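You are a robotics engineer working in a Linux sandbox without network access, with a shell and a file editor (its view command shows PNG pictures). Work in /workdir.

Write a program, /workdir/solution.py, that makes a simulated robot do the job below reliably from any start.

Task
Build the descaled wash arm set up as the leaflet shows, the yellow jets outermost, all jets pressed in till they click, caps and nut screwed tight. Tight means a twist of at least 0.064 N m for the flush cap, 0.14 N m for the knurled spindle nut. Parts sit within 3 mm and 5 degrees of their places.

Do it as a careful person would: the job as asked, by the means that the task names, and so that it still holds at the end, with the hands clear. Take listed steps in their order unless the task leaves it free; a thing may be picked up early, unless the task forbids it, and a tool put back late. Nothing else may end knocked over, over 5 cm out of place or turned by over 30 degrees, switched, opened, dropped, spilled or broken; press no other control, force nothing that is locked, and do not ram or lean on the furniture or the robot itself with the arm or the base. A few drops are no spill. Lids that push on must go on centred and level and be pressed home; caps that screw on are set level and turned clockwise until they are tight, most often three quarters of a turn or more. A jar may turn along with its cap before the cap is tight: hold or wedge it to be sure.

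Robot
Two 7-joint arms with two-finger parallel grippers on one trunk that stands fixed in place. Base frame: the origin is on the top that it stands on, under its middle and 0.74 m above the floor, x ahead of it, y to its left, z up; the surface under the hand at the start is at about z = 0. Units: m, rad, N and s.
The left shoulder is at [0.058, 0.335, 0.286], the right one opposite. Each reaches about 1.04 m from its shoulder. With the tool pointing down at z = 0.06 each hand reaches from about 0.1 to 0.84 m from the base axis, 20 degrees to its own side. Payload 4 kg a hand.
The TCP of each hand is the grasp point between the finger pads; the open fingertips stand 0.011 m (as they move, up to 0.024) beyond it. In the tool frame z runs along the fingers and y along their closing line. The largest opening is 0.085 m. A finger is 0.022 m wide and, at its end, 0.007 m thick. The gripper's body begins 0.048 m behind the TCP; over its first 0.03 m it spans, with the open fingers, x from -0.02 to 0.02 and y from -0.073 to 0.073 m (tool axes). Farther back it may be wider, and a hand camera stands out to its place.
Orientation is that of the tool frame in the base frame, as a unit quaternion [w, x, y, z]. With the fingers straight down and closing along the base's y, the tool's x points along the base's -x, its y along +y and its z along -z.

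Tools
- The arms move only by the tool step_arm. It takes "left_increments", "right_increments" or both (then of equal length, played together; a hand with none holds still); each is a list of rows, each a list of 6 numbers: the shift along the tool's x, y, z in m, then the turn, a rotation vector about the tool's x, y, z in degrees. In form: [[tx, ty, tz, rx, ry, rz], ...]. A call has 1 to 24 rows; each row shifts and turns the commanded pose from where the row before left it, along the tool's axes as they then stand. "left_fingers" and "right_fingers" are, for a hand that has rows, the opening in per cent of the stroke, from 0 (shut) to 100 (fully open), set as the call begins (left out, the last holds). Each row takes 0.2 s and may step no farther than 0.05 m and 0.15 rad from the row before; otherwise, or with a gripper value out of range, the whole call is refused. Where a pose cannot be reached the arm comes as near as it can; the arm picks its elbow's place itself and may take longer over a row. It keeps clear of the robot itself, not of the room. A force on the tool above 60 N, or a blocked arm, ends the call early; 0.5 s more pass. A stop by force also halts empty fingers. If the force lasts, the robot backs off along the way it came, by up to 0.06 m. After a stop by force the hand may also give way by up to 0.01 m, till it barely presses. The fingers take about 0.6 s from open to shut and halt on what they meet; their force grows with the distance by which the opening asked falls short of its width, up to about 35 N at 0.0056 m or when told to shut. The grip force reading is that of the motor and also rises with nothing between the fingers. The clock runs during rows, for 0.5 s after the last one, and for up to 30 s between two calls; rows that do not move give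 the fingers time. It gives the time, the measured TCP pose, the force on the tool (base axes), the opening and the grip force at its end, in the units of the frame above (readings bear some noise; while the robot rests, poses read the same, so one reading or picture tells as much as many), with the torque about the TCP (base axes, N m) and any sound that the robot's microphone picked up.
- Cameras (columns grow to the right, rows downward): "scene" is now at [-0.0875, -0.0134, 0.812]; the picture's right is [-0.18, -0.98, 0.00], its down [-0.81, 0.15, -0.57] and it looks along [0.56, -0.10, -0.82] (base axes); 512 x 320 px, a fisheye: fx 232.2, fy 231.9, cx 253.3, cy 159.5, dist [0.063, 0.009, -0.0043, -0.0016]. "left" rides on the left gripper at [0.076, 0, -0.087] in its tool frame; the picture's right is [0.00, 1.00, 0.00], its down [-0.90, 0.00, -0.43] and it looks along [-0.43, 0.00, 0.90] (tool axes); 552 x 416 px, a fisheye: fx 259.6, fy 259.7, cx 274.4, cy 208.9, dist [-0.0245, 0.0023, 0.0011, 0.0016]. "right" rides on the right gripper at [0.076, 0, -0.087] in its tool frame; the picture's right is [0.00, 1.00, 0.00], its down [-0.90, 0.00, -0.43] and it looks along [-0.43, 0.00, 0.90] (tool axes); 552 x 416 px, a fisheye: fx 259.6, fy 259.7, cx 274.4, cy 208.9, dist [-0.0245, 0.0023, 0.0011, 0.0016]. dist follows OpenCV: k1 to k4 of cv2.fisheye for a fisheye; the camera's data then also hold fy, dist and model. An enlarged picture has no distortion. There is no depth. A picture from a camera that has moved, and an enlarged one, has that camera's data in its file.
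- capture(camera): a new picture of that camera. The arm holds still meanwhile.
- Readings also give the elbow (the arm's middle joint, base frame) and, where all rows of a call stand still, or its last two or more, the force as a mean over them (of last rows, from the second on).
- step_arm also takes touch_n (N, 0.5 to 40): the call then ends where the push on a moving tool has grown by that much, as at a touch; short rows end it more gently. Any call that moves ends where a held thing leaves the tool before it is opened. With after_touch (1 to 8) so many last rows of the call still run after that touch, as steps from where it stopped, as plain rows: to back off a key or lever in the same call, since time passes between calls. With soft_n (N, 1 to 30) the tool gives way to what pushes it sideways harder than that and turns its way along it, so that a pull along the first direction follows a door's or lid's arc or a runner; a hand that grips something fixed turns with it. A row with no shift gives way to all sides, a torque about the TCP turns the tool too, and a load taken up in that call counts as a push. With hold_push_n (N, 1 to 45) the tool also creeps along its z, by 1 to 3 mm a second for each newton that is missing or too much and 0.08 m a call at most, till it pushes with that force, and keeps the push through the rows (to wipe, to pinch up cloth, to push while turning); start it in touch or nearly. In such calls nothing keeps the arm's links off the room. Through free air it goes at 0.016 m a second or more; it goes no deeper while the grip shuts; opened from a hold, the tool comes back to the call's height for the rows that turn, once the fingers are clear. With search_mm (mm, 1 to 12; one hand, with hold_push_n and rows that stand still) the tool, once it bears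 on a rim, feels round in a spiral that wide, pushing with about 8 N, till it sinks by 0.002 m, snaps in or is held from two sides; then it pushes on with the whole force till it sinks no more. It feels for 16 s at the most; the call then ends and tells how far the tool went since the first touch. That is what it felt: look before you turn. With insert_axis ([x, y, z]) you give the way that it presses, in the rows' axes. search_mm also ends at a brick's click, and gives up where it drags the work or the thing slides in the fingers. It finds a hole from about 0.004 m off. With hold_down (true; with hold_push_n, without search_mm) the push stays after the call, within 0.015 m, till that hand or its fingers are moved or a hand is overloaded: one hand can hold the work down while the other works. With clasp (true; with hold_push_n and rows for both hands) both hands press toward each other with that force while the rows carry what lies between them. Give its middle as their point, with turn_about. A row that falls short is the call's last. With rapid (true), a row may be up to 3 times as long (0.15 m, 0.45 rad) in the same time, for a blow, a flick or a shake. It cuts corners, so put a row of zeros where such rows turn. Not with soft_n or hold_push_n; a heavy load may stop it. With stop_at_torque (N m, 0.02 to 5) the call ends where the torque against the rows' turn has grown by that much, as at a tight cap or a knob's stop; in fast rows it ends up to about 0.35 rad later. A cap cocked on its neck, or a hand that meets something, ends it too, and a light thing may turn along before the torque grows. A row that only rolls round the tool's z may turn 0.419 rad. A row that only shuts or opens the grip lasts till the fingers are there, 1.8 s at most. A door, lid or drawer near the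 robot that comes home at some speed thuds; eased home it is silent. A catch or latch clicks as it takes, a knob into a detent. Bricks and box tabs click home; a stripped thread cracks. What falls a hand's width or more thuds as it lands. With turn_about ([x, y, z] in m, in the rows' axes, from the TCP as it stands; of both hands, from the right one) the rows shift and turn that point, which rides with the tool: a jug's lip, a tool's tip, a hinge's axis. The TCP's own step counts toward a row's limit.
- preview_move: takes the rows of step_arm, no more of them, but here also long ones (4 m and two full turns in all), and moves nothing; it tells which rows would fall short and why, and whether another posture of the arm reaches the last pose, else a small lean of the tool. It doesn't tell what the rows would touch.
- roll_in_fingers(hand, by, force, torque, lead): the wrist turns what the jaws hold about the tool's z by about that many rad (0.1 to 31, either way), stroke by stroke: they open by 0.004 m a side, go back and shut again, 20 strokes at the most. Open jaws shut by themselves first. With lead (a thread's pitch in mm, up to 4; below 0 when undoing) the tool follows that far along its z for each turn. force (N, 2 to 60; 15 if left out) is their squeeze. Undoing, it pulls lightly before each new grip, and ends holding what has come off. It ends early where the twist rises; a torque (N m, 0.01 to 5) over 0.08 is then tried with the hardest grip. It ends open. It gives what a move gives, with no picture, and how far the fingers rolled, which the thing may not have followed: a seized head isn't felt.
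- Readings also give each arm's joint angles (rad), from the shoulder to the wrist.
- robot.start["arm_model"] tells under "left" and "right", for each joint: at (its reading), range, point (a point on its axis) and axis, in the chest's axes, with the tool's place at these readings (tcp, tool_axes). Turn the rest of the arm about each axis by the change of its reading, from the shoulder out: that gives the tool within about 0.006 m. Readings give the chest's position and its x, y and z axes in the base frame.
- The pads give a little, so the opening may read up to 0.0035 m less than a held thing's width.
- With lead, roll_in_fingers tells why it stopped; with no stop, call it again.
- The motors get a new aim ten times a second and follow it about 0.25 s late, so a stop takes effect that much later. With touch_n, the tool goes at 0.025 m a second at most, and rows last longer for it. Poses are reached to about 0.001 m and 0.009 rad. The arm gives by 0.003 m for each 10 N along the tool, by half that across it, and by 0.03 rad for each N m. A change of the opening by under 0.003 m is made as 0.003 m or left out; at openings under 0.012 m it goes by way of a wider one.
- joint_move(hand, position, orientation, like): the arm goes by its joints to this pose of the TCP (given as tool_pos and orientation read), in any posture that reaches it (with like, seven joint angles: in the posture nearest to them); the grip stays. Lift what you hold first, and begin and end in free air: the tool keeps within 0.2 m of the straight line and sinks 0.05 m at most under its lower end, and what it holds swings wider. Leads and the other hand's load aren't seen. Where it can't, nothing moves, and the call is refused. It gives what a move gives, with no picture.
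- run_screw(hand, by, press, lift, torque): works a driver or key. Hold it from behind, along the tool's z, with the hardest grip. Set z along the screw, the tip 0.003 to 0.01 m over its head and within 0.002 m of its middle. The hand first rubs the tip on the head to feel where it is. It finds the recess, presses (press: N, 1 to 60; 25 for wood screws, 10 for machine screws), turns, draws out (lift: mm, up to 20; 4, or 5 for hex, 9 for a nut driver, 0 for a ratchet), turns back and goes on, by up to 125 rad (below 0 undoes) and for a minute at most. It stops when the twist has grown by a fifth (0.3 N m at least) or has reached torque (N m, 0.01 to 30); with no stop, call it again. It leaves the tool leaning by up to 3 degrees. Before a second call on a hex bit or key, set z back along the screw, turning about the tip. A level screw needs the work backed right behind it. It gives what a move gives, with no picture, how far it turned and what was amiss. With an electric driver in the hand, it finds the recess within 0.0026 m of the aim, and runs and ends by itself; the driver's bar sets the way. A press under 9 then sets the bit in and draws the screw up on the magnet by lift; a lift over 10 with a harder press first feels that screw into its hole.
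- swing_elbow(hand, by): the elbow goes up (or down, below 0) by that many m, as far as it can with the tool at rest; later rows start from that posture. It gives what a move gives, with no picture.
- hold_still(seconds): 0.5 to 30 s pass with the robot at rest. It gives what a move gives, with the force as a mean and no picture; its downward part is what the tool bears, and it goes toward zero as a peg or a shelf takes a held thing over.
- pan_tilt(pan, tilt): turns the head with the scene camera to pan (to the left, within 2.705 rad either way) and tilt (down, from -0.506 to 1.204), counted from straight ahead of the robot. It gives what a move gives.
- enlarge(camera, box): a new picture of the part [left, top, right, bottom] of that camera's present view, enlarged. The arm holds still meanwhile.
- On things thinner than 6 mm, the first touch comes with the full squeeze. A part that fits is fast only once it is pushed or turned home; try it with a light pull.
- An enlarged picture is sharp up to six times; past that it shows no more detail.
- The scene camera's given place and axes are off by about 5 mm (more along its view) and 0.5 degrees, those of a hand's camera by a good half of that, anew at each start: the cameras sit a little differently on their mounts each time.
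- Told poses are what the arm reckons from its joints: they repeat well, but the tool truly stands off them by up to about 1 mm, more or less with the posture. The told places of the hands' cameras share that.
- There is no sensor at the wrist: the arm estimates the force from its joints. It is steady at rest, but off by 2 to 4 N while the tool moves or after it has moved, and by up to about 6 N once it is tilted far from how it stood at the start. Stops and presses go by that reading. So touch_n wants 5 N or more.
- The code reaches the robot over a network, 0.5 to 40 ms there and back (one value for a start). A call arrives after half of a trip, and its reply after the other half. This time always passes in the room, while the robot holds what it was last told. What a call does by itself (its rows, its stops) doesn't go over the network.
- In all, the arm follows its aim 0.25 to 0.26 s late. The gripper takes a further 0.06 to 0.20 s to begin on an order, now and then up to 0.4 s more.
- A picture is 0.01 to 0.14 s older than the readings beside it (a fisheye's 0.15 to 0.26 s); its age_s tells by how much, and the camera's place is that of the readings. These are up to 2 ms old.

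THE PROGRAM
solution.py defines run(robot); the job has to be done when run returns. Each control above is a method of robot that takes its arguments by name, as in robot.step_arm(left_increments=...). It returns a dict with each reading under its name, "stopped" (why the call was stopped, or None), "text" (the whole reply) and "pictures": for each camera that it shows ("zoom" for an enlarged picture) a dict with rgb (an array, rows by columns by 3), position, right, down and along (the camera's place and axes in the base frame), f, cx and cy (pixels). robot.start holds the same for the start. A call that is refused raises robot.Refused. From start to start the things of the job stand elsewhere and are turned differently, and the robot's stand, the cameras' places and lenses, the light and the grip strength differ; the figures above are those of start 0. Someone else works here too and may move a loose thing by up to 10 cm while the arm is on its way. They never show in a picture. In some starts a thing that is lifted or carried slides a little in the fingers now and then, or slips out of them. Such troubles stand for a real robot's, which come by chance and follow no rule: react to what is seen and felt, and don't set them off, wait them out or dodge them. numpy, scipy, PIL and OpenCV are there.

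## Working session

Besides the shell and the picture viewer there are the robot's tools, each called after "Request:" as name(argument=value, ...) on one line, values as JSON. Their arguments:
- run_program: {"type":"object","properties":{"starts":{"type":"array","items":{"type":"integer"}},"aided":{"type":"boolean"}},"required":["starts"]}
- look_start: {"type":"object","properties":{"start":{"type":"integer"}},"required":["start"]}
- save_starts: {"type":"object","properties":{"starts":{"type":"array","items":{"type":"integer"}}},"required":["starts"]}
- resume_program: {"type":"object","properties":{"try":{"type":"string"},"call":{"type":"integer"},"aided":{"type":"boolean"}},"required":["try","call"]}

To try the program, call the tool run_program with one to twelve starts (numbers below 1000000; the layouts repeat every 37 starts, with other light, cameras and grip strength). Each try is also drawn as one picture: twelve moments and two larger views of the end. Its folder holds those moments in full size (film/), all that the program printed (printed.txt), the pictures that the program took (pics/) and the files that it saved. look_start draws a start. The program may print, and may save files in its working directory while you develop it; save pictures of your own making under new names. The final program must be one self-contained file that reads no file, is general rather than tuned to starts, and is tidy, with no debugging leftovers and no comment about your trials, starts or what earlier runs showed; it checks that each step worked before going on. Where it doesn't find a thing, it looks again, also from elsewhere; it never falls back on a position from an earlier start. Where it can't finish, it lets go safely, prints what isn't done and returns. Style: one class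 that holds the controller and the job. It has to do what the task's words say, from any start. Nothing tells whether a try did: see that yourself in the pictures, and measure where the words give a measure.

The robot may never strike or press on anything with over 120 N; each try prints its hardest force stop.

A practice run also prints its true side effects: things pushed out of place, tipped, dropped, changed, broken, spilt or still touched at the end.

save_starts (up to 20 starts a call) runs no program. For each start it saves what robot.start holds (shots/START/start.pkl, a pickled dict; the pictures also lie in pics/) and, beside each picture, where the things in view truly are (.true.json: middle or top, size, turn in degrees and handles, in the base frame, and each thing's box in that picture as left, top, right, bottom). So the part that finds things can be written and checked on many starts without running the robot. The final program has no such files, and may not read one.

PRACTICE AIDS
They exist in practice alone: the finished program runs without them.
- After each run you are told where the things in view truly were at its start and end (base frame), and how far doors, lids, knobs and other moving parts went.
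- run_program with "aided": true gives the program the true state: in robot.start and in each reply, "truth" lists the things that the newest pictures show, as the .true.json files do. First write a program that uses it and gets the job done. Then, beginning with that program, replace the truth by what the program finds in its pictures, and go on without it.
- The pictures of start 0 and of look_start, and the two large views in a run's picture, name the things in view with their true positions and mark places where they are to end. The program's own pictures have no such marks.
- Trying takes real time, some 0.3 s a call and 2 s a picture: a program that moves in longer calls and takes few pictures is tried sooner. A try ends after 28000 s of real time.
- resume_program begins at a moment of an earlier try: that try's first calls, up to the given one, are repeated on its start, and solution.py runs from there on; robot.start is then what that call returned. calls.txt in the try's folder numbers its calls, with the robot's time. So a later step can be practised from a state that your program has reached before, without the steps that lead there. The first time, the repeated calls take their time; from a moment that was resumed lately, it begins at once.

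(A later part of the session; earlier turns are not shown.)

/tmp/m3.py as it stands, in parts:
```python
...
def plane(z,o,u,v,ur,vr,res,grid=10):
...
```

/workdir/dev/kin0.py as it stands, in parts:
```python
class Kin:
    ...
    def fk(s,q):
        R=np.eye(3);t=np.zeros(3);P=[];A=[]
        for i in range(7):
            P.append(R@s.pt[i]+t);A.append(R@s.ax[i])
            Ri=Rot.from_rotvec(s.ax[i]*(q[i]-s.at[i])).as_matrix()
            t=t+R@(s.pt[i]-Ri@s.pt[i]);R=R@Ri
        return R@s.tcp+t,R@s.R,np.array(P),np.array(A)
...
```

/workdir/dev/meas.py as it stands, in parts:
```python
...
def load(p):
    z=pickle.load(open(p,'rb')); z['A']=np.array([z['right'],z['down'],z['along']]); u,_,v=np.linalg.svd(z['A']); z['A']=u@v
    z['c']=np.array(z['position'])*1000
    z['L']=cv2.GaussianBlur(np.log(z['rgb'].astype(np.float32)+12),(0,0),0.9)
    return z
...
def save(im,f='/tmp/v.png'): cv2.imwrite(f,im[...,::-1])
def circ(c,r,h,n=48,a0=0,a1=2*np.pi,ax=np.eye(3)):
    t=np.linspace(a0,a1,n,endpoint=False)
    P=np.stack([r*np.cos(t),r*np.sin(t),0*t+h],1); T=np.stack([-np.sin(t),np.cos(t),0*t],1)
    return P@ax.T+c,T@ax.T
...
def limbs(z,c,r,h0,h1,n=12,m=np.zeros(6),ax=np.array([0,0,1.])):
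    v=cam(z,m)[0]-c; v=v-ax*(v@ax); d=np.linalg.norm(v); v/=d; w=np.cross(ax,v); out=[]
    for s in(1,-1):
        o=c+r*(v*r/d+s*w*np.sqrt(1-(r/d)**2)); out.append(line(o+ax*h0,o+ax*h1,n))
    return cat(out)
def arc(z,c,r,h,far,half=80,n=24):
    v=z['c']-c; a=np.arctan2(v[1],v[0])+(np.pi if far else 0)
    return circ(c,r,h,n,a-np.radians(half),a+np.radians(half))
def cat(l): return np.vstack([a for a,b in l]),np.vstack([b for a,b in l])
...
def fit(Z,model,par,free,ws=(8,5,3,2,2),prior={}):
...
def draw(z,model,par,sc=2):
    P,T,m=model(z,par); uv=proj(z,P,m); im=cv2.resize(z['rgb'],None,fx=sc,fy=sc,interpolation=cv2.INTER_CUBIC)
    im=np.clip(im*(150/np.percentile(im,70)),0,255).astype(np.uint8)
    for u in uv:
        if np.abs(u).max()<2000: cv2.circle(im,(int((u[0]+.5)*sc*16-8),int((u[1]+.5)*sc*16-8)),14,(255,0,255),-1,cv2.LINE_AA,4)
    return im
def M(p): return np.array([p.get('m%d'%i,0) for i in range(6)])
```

View /tmp/v.png

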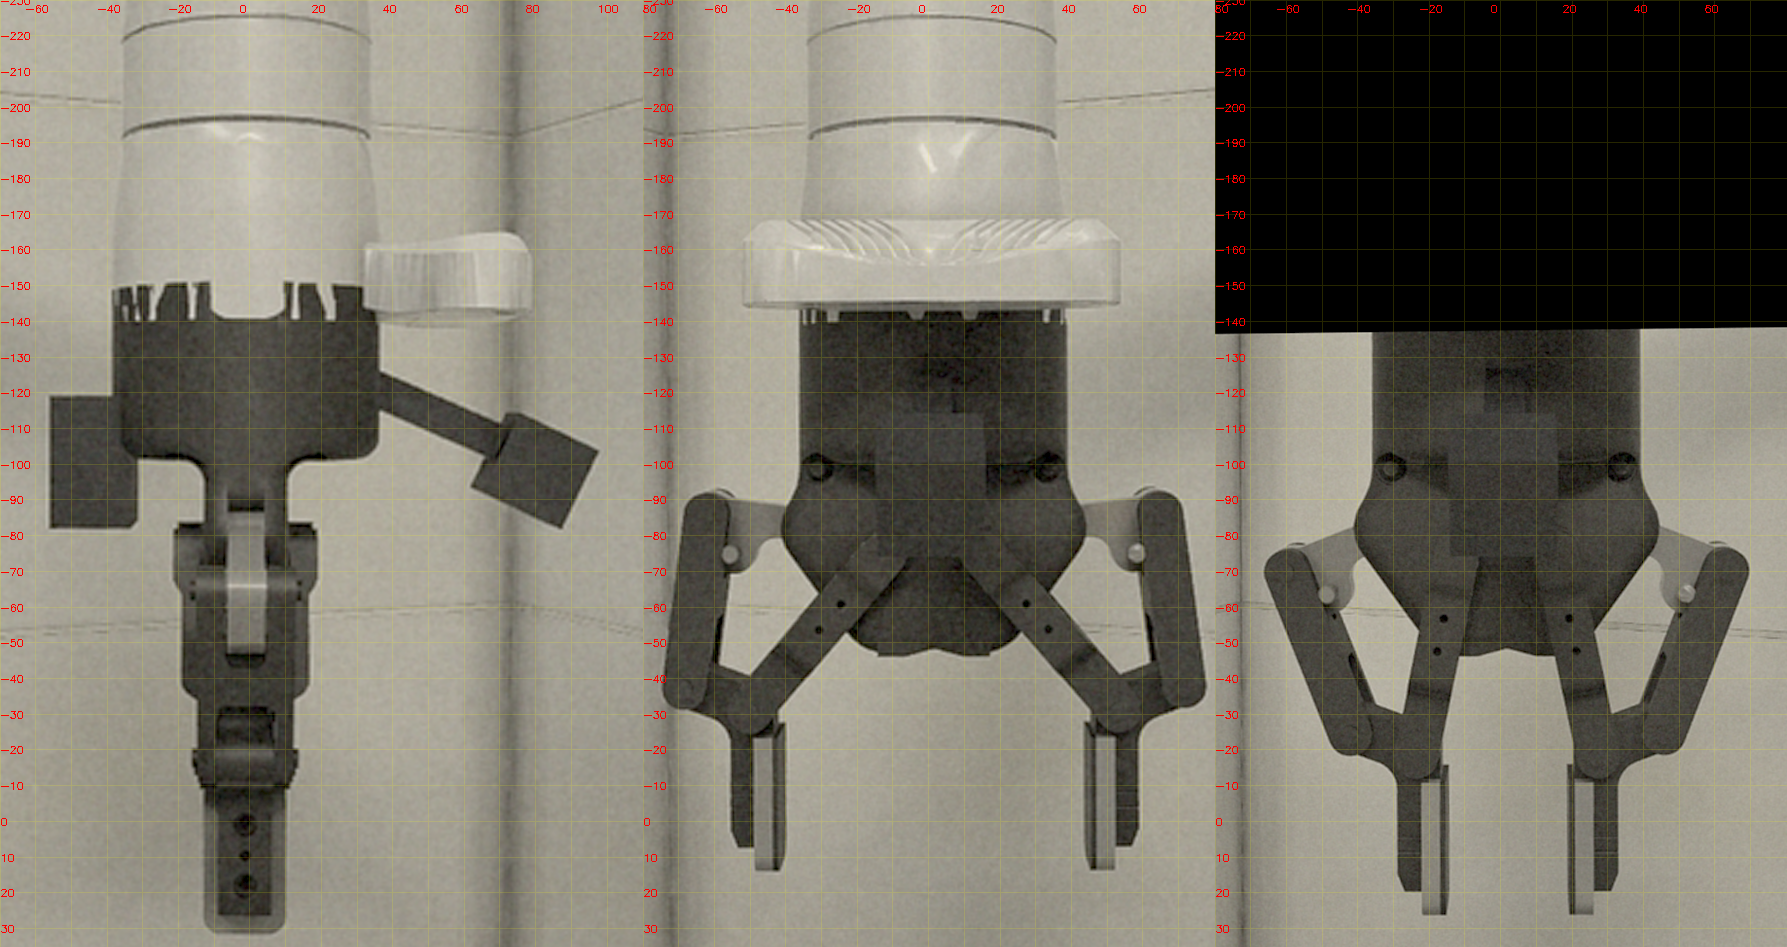

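View /tmp/v1.png

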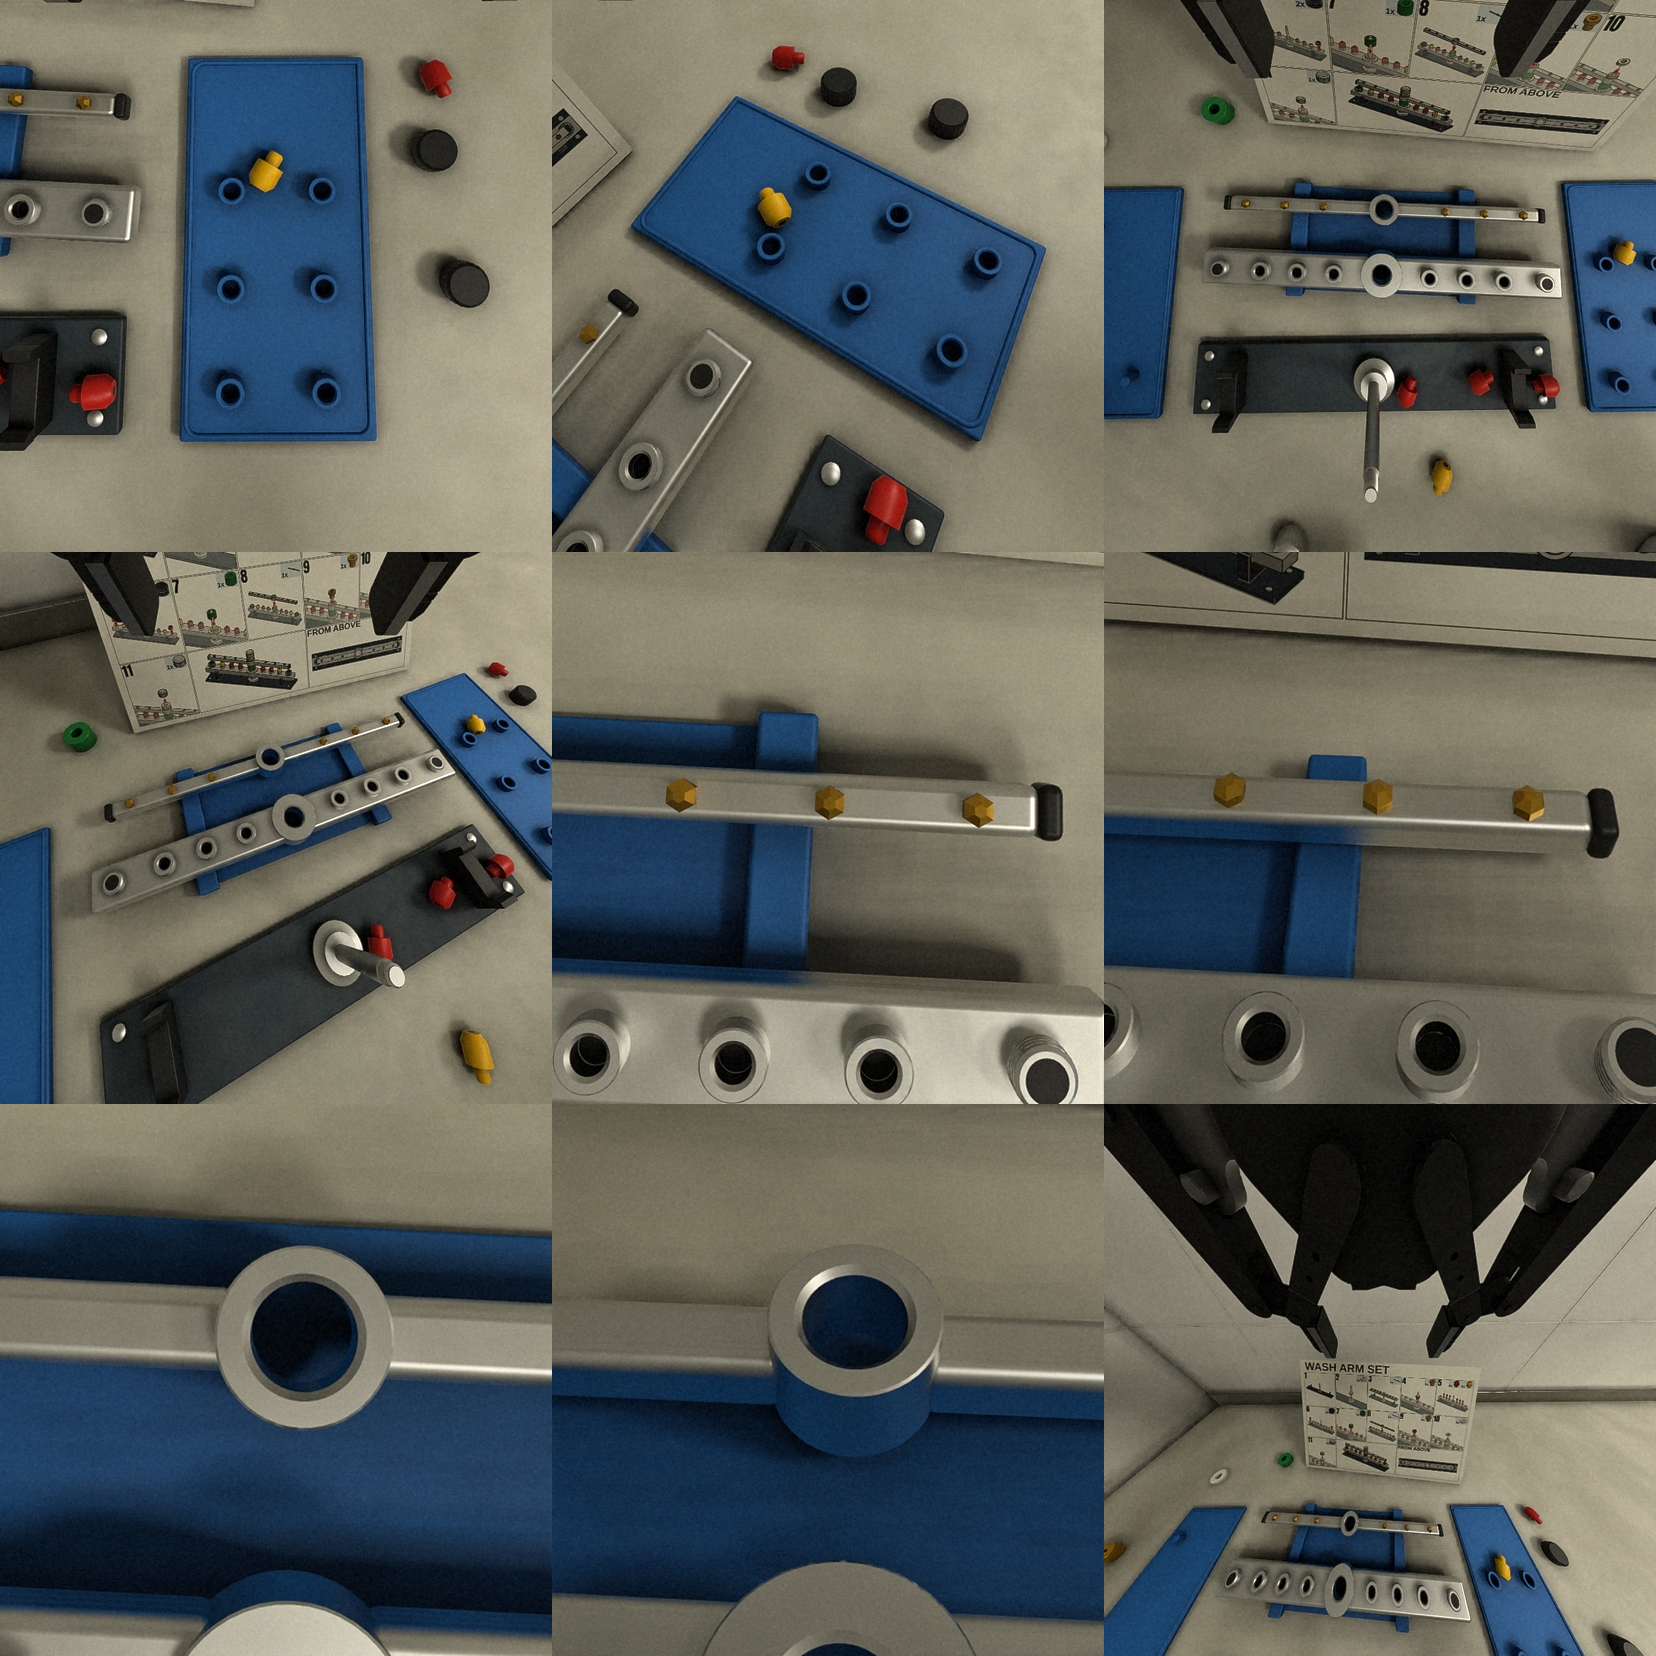

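```bash
cd /workdir; cat > /tmp/m4.py <<'EOF'
import sys; sys.path.insert(0,'/workdir/dev'); sys.path.insert(0,'/tmp')
from m3 import *
X,Y,Zv=np.eye(3)
L=lambda f,r='010':load(glob.glob(f'/workdir/runs/{r}_start0/{f}*')[0])
a=plane(L('z008'),Zv*8,Y,X,(-400,-230),(210,490),0.3)
b=plane(L('z009'),Zv*8,Y,X,(-400,-230),(210,490),0.3)
c=plane(L('z010'),Zv*14,Y,X,(-150,80),(210,490),0.3)
save(np.hstack([a,b,c]))
Z=[L('z0%d'%i) for i in range(10,16)]
par=dict(ax=443,ay=-34,aw=-55,hr=17,hh=38,hi=10,hih=36.5,p1=70,p2=115,p3=160,ph=36,pr=4.7,m0=1.8,m1=-.6,m2=-.3,m3=-.2,m4=1.7,m5=6.2,w=8,bh=32,hb=14)
def model(z,p):
    a=np.array([p['ax'],p['ay'],0]); u=np.array([-np.sin(p['aw']*1e-3),np.cos(p['aw']*1e-3),0])
    E=[circ(a,p['hr'],p['hh']),arc(z,a,p['hi'],p['hih'],True)]
    for s in(1,-1):
        for k in '123': E+=[circ(a+s*u*p['p'+k],p['pr'],p['ph'],12)]
    return (*cat(E),M(p))
fit(Z,model,par,['ax','ay','aw','hr','hh','hi','hih','p1','p2','p3','ph','pr'],(12,8,5,3,2))
a=np.array([par['ax'],par['ay'],0]); u=np.array([-np.sin(par['aw']*1e-3),np.cos(par['aw']*1e-3),0]); v=np.cross(u,Zv)
r1=plane(Z[2],a+Zv*32,u,v,(-200,-40),(-25,25),0.2,5)
r2=plane(Z[3],a-v*8,u,-Zv,(-200,-40),(-50,0),0.2,5)
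r3=plane(Z[3],a+Zv*32,u,v,(-200,-40),(-25,25),0.2,5)
a=np.array([372.4,-29.6,0])
r4=plane(L('z030','007'),a+Zv*35,u,v,(-220,-60),(-25,25),0.2,5)
r5=plane(L('z031','007'),a-v*17,u,-Zv,(-220,-60),(-50,0),0.2,5)
a=np.array([259.6,-19.8,0])
r6=plane(L('z027','007'),a+Zv*38,X,Y,(-40,40),(-175,-125),0.2,5)
r7=plane(L('z029','007'),a-Y*143,X,-Zv,(-40,40),(-70,0),0.2,5)[:250]
save(np.hstack([np.vstack([r1,r2,r3]),np.vstack([r4,r5,np.hstack([r6,r7])])]),'/tmp/v1.png')
EOF
python3 /tmp/m4.py
```

```text
med res [0.35 0.4  0.31 0.16 0.1  0.22]
{'ax': 442.67, 'ay': -33.04, 'aw': -54.41, 'hr': 17.01, 'hh': 38.56, 'hi': 10.26, 'hih': 37.48, 'p1': 70.17, 'p2': 115.12, 'p3': 160.29, 'ph': 31.84, 'pr': 4.97}
```

View /tmp/v.png

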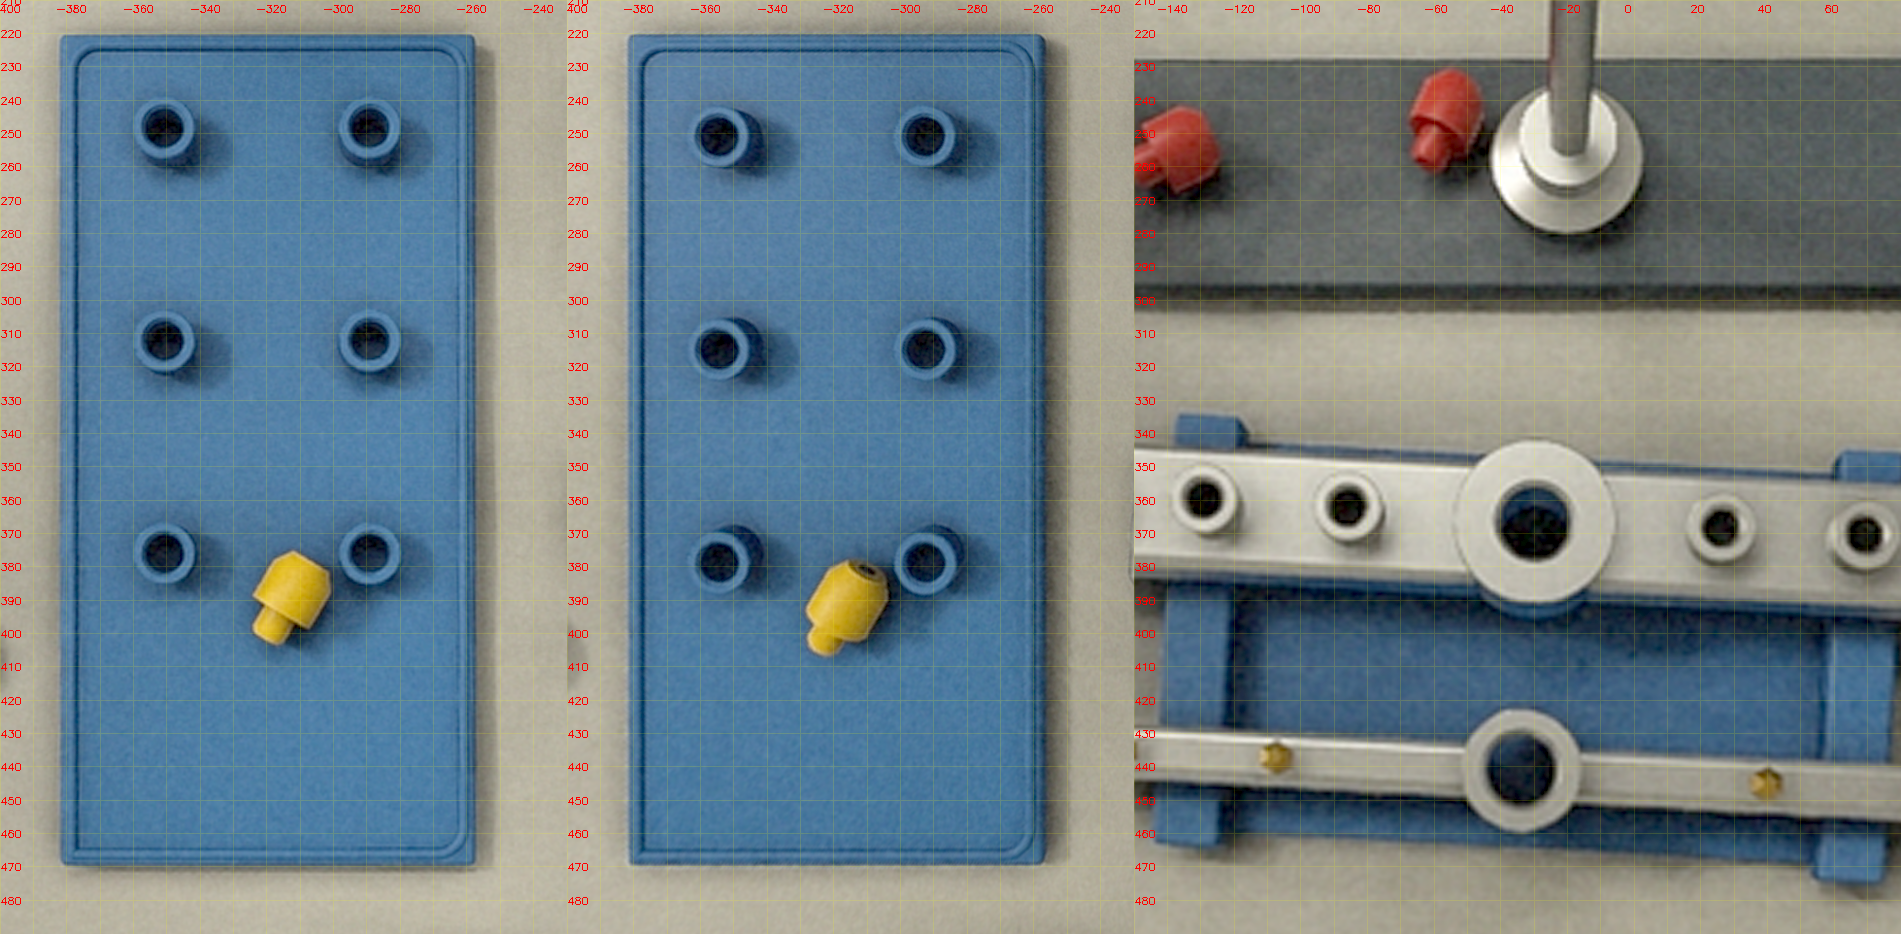

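View /tmp/v1.png

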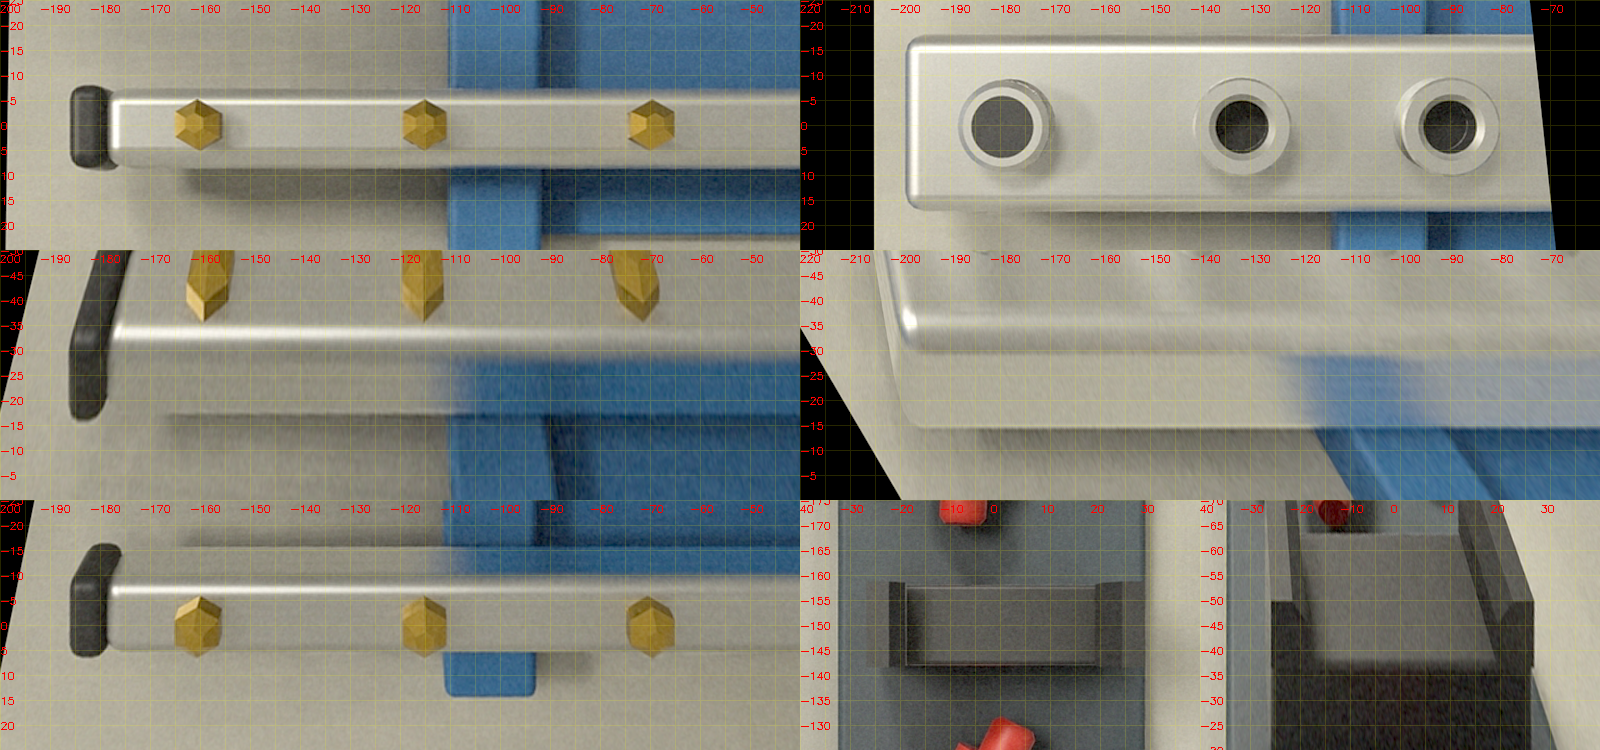

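```bash
cd /workdir; cat > /tmp/m5.py <<'EOF'
import sys; sys.path.insert(0,'/workdir/dev'); sys.path.insert(0,'/tmp')
from meas import *
L=lambda f,r='007':load(glob.glob(f'/workdir/runs/{r}_start0/{f}*')[0])
mr=np.array([1.8,-0.6,-0.3,-0.2,1.7,6.2])
def mk(Z,fn,par,ws=(20,12,6,3,2)):
    for i,z in enumerate(Z): z['i']=i; par['u%d'%i]=0; par['v%d'%i]=0
    def model(z,p):
        m=(mr if z['hand']=='right' else np.zeros(6))+[p['u%d'%z['i']],p['v%d'%z['i']],p.get('w',0),0,0,0]
        return (*cat(fn(z,p,m)),m)
    uv=[k for k in par if k[0] in 'uv' and k[1:].isdigit()]
    fit(Z,model,par,uv,(30,20,12))
    fit(Z,model,par,[k for k in par if k not in par.get('fix',()) and k!='fix'],(8,5,3,2))
    return [draw(z,model,par,1.1) for z in Z]
ims=[]
c=np.array([406,424,0.])
ims+=mk([L('z035'),L('z034')],lambda z,p,m:[arc(z,c,15,p['ht'],True),arc(z,c,15,p['hf'],False,60),limbs(z,c,p['rs'],2,10,m=m) if z['i']==0 else arc(z,c,15,p['ht'],True),arc(z,c,p['rs'],p['hb'],False,60) if z['i']==0 else arc(z,c,15,p['ht'],True),arc(z,c,p['ri'],p['hi'],True),arc(z,c,p['rc'],27,False,60)],dict(ht=26.4,hf=18.5,rs=9.7,hb=1,ri=6.4,hi=26,rc=7.5,w=0))[:1]
c=np.array([531,340,0.])
ims+=mk([L('z037'),L('z036'),L('z038')],lambda z,p,m:[arc(z,c,16,p['ht'],True),arc(z,c,16,p['hb'],False,70),arc(z,c,p['ri'],p['hi'],True),arc(z,c,p['rc'],8,False,60)],dict(ht=7.4,hb=0.6,ri=6.4,hi=7,rc=7.5,w=0))[:1]
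c=np.array([100,70,0.])
ims+=mk([L('z043'),L('z042'),L('z044')],lambda z,p,m:[arc(z,c,p['r'],p['ht'],True),arc(z,c,p['r'],p['hb'],False,70) if z['i']!=1 else arc(z,c,p['r'],p['ht'],False)],dict(ht=19,hb=0.6,r=16,fix=()))[::2]
c=np.array([315,-443,0.])
ims+=mk([L('z022'),L('z021'),L('z023')],lambda z,p,m:[circ(c,p['rt'],18),arc(z,c,p['r'],p['hb'],False,70) if z['i']!=1 else circ(c,p['r'],p['ht'])],dict(ht=15.5,hb=0.6,r=14,rt=12,fix=('ht',)))[:1]
def jet(z,p,m):
    a=np.array([np.cos(p['a']/100),np.sin(p['a']/100),0]); ax=np.array([np.cross([0,0,1],a),[0,0,1],a]).T; c=np.array([p['x'],p['y'],17.5])-13*a
    E=[limbs(z,c,p['rb'],p['h1']+1,p['h2']-1,m=m,ax=a),limbs(z,c,p['rs'],2,5,m=m,ax=a),circ(c,p['rb'],p['h1'],16,0.1,np.pi-.1,ax),circ(c,p['rt'],p['h3'],16,0.2,np.pi-.2,ax)]
    if z['i']==0: E.append(circ(c,p['r0'],0,8,0.5,np.pi-.5,ax))
    else: E.append(circ(c,p['rh'],p['h3'],12,0,2*np.pi,ax))
    return E
ims+=mk([L('z024'),L('z025'),L('z026')],jet,dict(a=(139+7)/57.3*100,x=390,y=-314,rb=9.5,rs=4.8,h1=9,h2=21,rt=5.5,r0=3.5,h3=26,rh=2.5,fix=('x','y','h2')))
ims.append(ims[0]*0)
save(np.vstack([np.hstack(ims[i:i+3]) for i in(0,3,6)]))
EOF
python3 /tmp/m5.py
```

```text
med res [0.78 0.38]
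{'u0': -0.11, 'v0': 3.26, 'u1': -0.17, 'v1': 2.08}
med res [0.16 0.08]
{'ht': 26.67, 'hf': 18.42, 'rs': 9.72, 'hb': 0.28, 'ri': 6.46, 'hi': 26.06, 'rc': 7.37, 'w': -2.88, 'u0': -0.13, 'v0': 3.57, 'u1': -0.22, 'v1': 2.23}
med res [0.63 0.68 0.4 ]
{'u0': -0.18, 'v0': 1.49, 'u1': -0.36, 'v1': 2.15, 'u2': -0.18, 'v2': 2.9}
med res [0.11 0.09 0.14]
{'ht': 8.47, 'hb': 1.37, 'ri': 6.46, 'hi': 7.89, 'rc': 6.45, 'w': -2.74, 'u0': -0.23, 'v0': 2.63, 'u1': 0.04, 'v1': 2.67, 'u2': -0.19, 'v2': 3.96}
med res [0.77 0.52 0.71]
{'u0': -2.32, 'v0': 2.68, 'u1': -1.27, 'v1': 4.04, 'u2': -2.57, 'v2': 2.35}
med res [0.15 0.09 0.11]
{'ht': 20.5, 'hb': 2.36, 'r': 15.85, 'u0': -2.32, 'v0': 3.59, 'u1': -1.27, 'v1': 4.1, 'u2': -2.55, 'v2': 3.47}
med res [1.18 0.67 1.33]
{'u0': 0.26, 'v0': -0.73, 'u1': 0.51, 'v1': -0.69, 'u2': 0.08, 'v2': -0.94}
med res [0.24 0.17 0.21]
{'hb': 0.4, 'r': 14.1, 'rt': 12.03, 'u0': 0.18, 'v0': -0.73, 'u1': 0.52, 'v1': -0.69, 'u2': 0.01, 'v2': -0.95}
med res [1.55 1.62 1.78]
{'u0': -0.37, 'v0': 0.41, 'u1': 0.09, 'v1': 0.18, 'u2': 0.72, 'v2': -0.57}
med res [0.07 0.18 0.19]
{'a': 260.57, 'rb': 9.58, 'rs': 5.07, 'h1': 9.19, 'rt': 6.21, 'r0': 2.69, 'h3': 26.4, 'rh': 2.78, 'u0': -0.17, 'v0': 0.27, 'u1': 0.01, 'v1': 0.15, 'u2': 0.35, 'v2': -0.59}
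```

View /tmp/v.png

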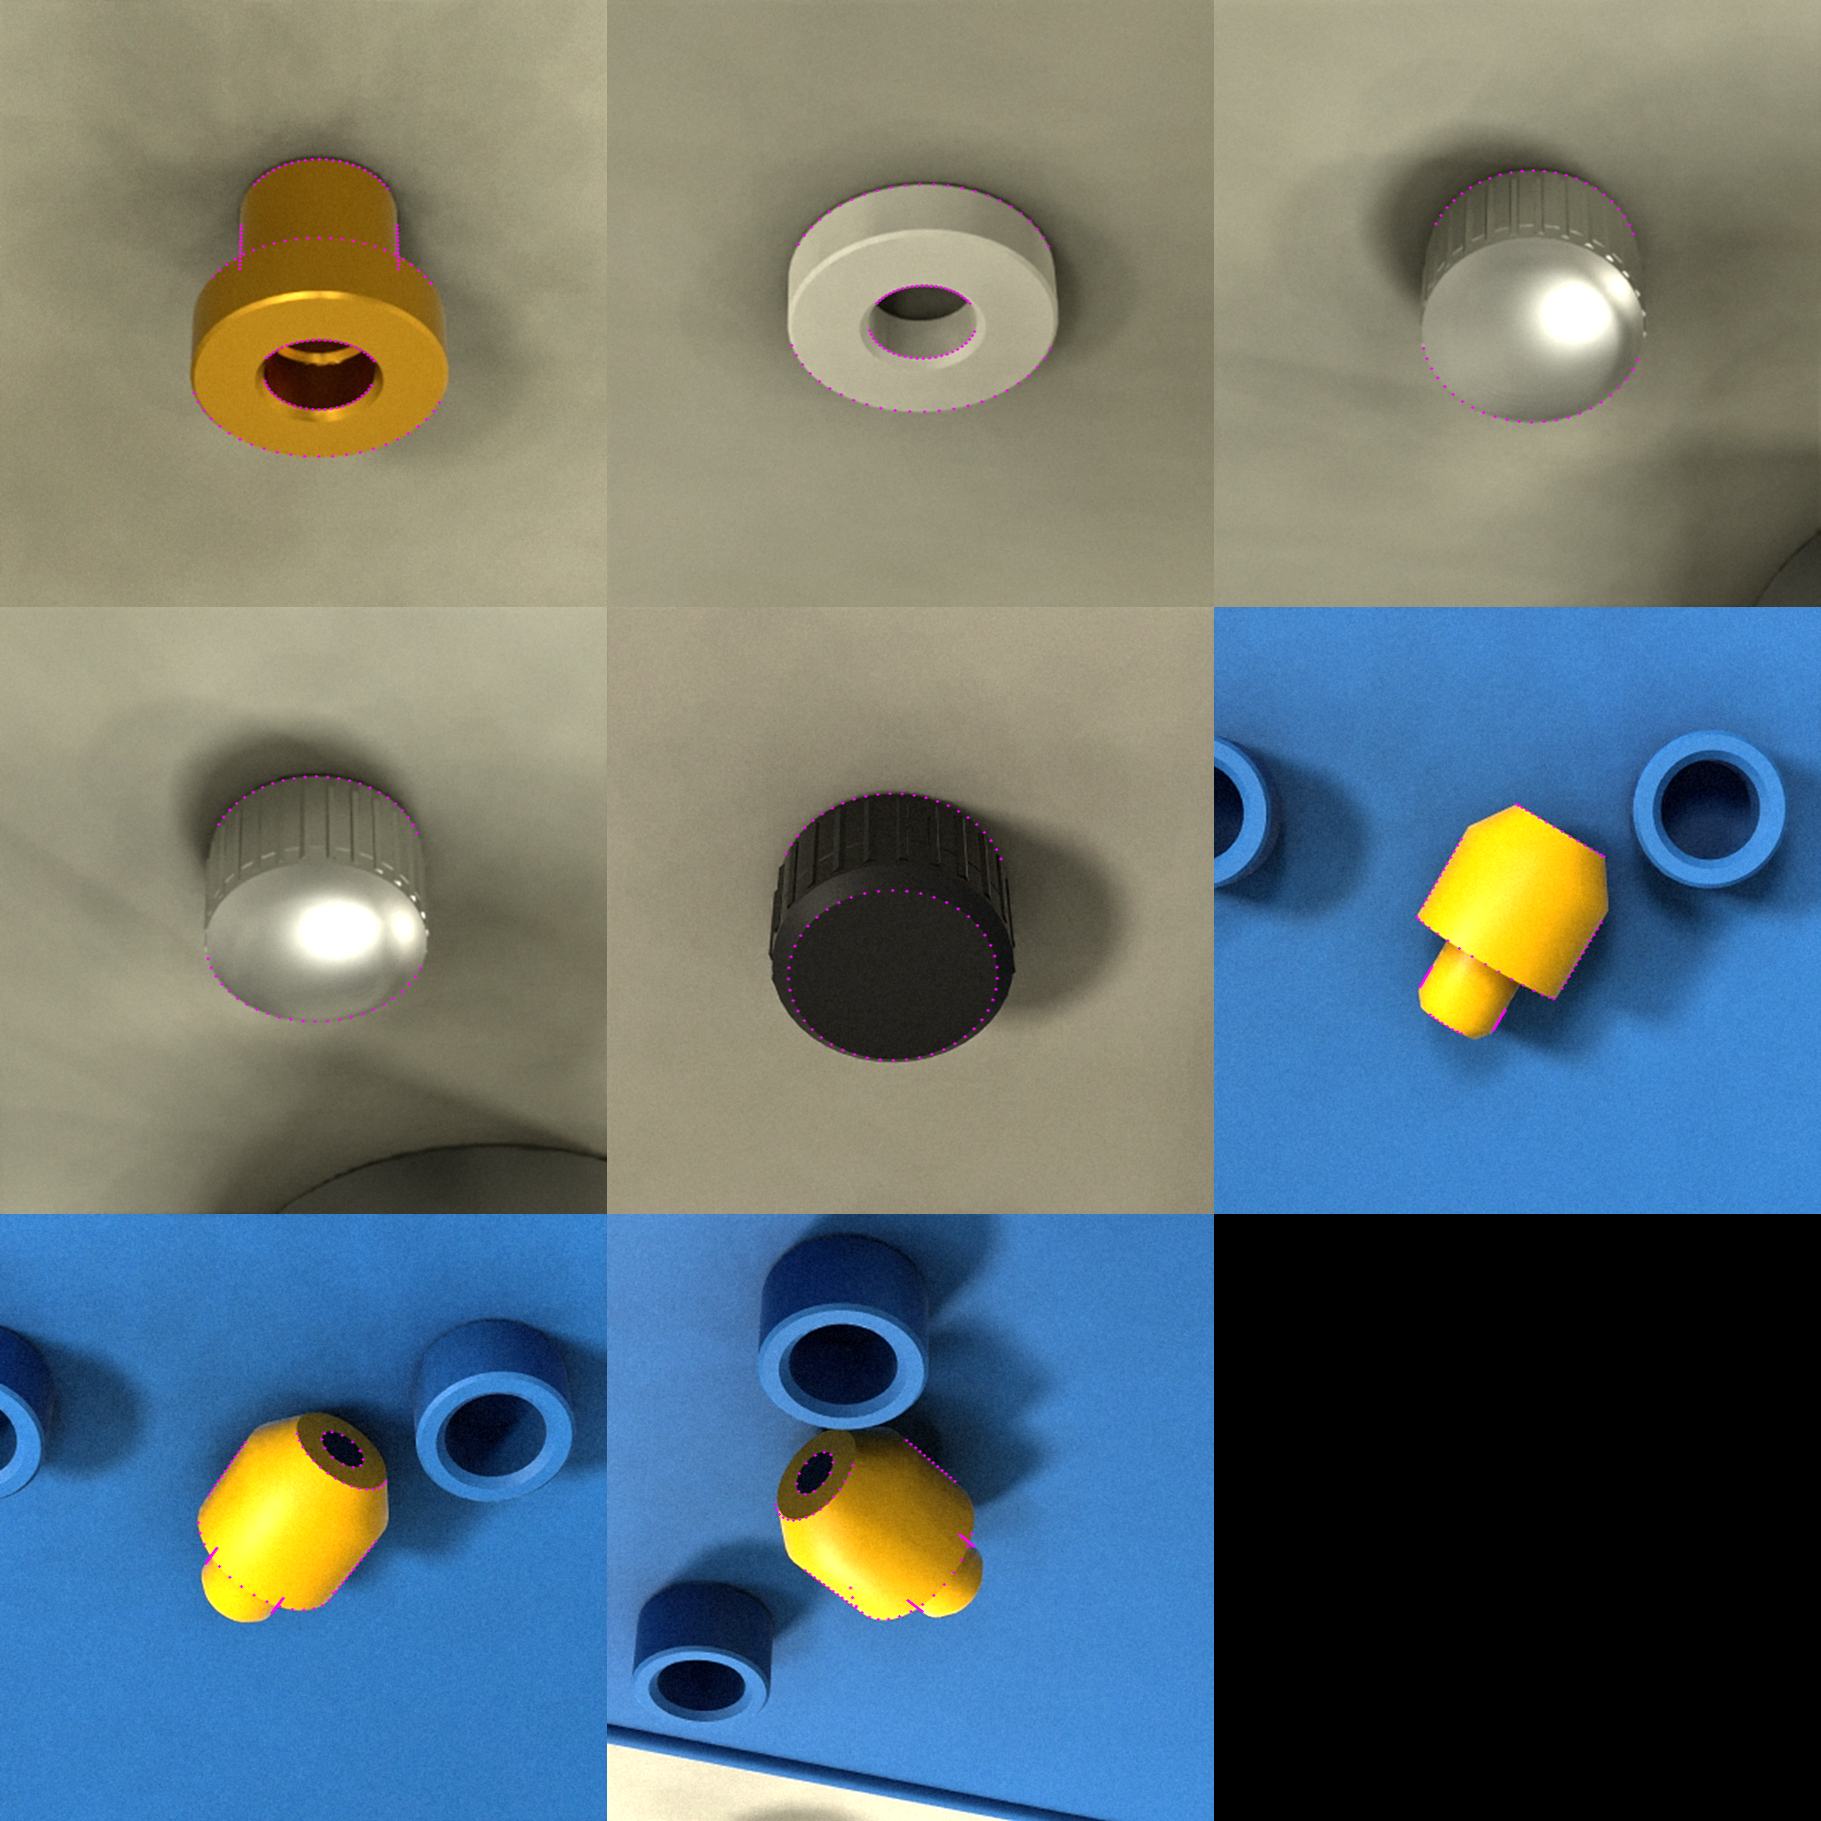

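```bash
cd /workdir; cat dev/base.py dev/kin0.py > /tmp/k.py; cat >> /tmp/k.py <<'EOF'
np.set_printoptions(precision=4,suppress=True,linewidth=200)
for s in (0,14):
  st=pickle.load(open(f'shots/{s}/start.pkl','rb'))
  print(st['chest axes'],st['chest position'])
  for h in ('left','right'):
    K=Kin(st['arm_model'][h],np.array(st['chest position']))
    p,R,P,A=K.fk(np.zeros(7)); print(h,p,R.ravel()); print(np.hstack([P,A]))
for s in range(25):
  st=pickle.load(open(f'shots/{s}/start.pkl','rb')); print(s,st['left_joint angles'],st['right_joint angles'],st['left_elbow'])
EOF
python3 /tmp/k.py
```

```text
[[1.0, 0.0, 0.0], [0.0, 1.0, 0.0], [0.0, 0.0, 1.0]] [0.0, -0.0001, 0.2858]
left [0.06   0.3285 1.3304] [-1.      0.0001 -0.     -0.0001 -1.     -0.     -0.     -0.      1.    ]
[[ 0.06    0.3299  0.1575  0.      0.     -1.    ]
 [ 0.06    0.3352  0.2858  0.      1.      0.    ]
 [ 0.06    0.3417  0.4962  0.0001 -0.      1.    ]
 [ 0.06    0.3353  0.7066 -0.0001  1.      0.    ]
 [ 0.06    0.3289  0.915  -0.     -0.      1.    ]
 [ 0.06    0.3287  1.0209 -0.      1.      0.0001]
 [ 0.06    0.3285  1.1884 -0.     -0.      1.    ]]
right [ 0.0598 -0.3286  1.3305] [-1.     -0.0002 -0.0001  0.0002 -1.      0.     -0.0001  0.      1.    ]
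[[ 0.06   -0.3301  0.1575  0.      0.      1.    ]
 [ 0.06   -0.3355  0.2858  0.      1.      0.    ]
 [ 0.06   -0.3419  0.4962  0.0001 -0.     -1.    ]
 [ 0.0599 -0.3355  0.7066  0.0001  1.      0.    ]
 [ 0.0598 -0.3291  0.915   0.0002  0.     -1.    ]
 [ 0.0598 -0.3289  1.021   0.0002  1.      0.    ]
 [ 0.0598 -0.3287  1.1885  0.0001 -0.     -1.    ]]
[[1.0, -0.0002, 0.0], [0.0002, 1.0, 0.0], [0.0, 0.0, 1.0]] [-0.0001, -0.0001, 0.2859]
left [0.06   0.3285 1.3307] [-1.     -0.0002  0.      0.0002 -1.     -0.0001  0.     -0.0001  1.    ]
[[ 0.0599  0.3299  0.1576  0.      0.     -1.    ]
 [ 0.0599  0.3353  0.2859  0.0001  1.      0.    ]
 [ 0.0599  0.3416  0.4963  0.      0.      1.    ]
 [ 0.0598  0.3353  0.7068  0.0001  1.      0.    ]
 [ 0.0599  0.3289  0.9152  0.0001 -0.0001  1.    ]
 [ 0.06    0.3287  1.0212  0.0001  1.      0.0001]
 [ 0.06    0.3285  1.1886  0.     -0.0001  1.    ]]
right [ 0.0599 -0.3288  1.3306] [-1.      0.0002  0.     -0.0002 -1.     -0.      0.     -0.      1.    ]
[[ 0.0599 -0.3301  0.1576  0.      0.      1.    ]
 [ 0.0599 -0.3355  0.2859 -0.0001  1.      0.    ]
 [ 0.0599 -0.3419  0.4964 -0.      0.     -1.    ]
 [ 0.0599 -0.3354  0.7068 -0.0002  1.      0.    ]
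 [ 0.0599 -0.3291  0.9152  0.      0.     -1.    ]
 [ 0.0599 -0.3289  1.0211 -0.0002  1.      0.    ]
 [ 0.06   -0.3288  1.1885 -0.      0.     -1.    ]]
0 [-0.401, 0.374, -1.168, 1.395, 0.342, 1.592, 2.41] [0.34, 0.03, -0.197, 1.429, 0.005, 1.682, 2.608] [0.1929, 0.3959, 0.6799]
1 [1.885, -0.396, 1.501, 1.539, 0.396, 1.627, 2.772] [0.677, 0.307, -0.103, 1.48, 0.031, 1.356, 2.358] [0.1191, 0.4751, 0.6759]
2 [0.585, 0.117, -0.028, 1.347, 0.003, 1.679, 2.529] [0.574, -0.051, 0.096, 1.525, 0.005, 1.665, 2.665] [0.103, 0.308, 0.704]
3 [-0.885, 0.496, -1.726, 1.569, 0.49, 1.646, 2.32] [0.445, 0.389, -0.209, 1.185, 0.079, 1.574, 2.503] [0.1732, 0.489, 0.6591]
4 [0.511, -0.052, 0.04, 1.658, 0.002, 1.534, 2.67] [0.384, 0.197, -0.342, 1.527, 0.068, 1.428, 2.412] [0.0441, 0.345, 0.7059]
5 [0.614, 0.22, -0.106, 1.372, 0.023, 1.552, 2.424] [0.471, 0.457, 1.227, 1.384, -0.429, 1.588, -2.429] [0.138, 0.2821, 0.697]
6 [1.449, -0.236, 1.066, 1.574, 0.206, 1.677, 2.768] [0.674, 0.286, -0.101, 1.401, 0.026, 1.454, 2.368] [0.057, 0.423, 0.6959]
7 [0.438, 0.218, -0.312, 1.463, 0.066, 1.47, 2.391] [0.552, -0.033, 0.065, 1.464, 0.003, 1.709, 2.656] [0.143, 0.2971, 0.6969]
8 [0.475, -0.021, -0.019, 1.637, 0.0, 1.525, 2.646] [0.574, 0.127, -0.045, 1.299, 0.007, 1.717, 2.522] [0.055, 0.3391, 0.7071]
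9 [0.681, -0.07, 0.204, 1.518, 0.016, 1.689, 2.667] [0.164, 0.086, -0.449, 1.475, 0.037, 1.59, 2.531] [0.0421, 0.3519, 0.706]
10 [-0.318, 0.225, 0.415, 1.433, -0.091, 1.501, -2.412] [0.785, 0.646, -0.031, 0.81, 0.019, 1.684, 2.332] [0.15, 0.366, 0.695]
11 [0.513, 0.059, -0.047, 1.379, 0.003, 1.705, 2.58] [-0.068, 0.312, -0.712, 1.403, 0.204, 1.499, 2.51] [0.084, 0.322, 0.7061]
12 [0.079, 0.218, 0.592, 1.33, -0.12, 1.63, -2.646] [0.909, 0.442, 0.045, 1.182, -0.019, 1.518, 2.274] [0.1551, 0.3289, 0.6961]
13 [0.326, 0.031, -0.215, 1.573, 0.007, 1.538, 2.599] [0.056, 0.333, -0.602, 1.395, 0.187, 1.471, 2.492] [0.073, 0.3311, 0.7062]
14 [-1.389, -0.293, -0.899, 1.569, -0.232, 1.754, -2.674] [0.869, 0.421, 0.005, 1.196, -0.003, 1.524, 2.278] [0.03, 0.207, 0.6872]
15 [-0.26, -0.009, 0.003, 1.456, 0.0, 1.695, -2.876] [0.759, 0.305, -0.012, 1.204, 0.003, 1.632, 2.368] [0.055, 0.3339, 0.707]
16 [0.031, 0.105, 0.4, 1.405, -0.04, 1.641, -2.779] [0.895, 0.431, 0.04, 1.204, -0.017, 1.506, 2.281] [0.1072, 0.3341, 0.7038]
17 [0.485, 0.002, -0.023, 1.438, 0.0, 1.703, 2.634] [-0.623, 0.34, -1.3, 1.503, 0.326, 1.545, 2.471] [0.063, 0.3341, 0.707]
18 [0.204, 0.11, -0.436, 1.517, 0.047, 1.524, 2.501] [-0.393, 0.318, -1.04, 1.508, 0.274, 1.471, 2.491] [0.1041, 0.3268, 0.7039]
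19 [0.342, 0.386, -0.724, 1.04, 0.257, 1.801, 2.173] [2.028, -0.586, 1.178, 1.763, 0.538, 1.62, 2.253] [0.208, 0.2851, 0.6771]
20 [-0.321, -0.035, -0.007, 1.506, 0.0, 1.672, -2.826] [0.859, 0.415, 0.009, 1.316, -0.003, 1.41, 2.292] [0.0439, 0.3299, 0.7061]
21 [0.443, 0.236, -0.323, 1.477, 0.075, 1.443, 2.374] [2.112, -0.564, 1.276, 1.758, 0.538, 1.567, 2.253] [0.1491, 0.2941, 0.695]
22 [0.318, 0.44, 0.885, 1.325, -0.339, 1.529, -2.609] [0.782, 0.335, -0.012, 1.363, 0.003, 1.443, 2.349] [0.2371, 0.28, 0.6638]
23 [-0.562, 0.255, -1.127, 1.477, 0.23, 1.553, 2.587] [0.237, 0.14, -0.44, 1.51, 0.059, 1.504, 2.463] [0.14, 0.391, 0.6939]
24 [1.777, -0.487, 1.086, 1.73, 0.429, 1.648, 2.433] [0.672, 0.213, -0.017, 1.211, 0.003, 1.717, 2.454] [0.108, 0.5158, 0.6601]
```

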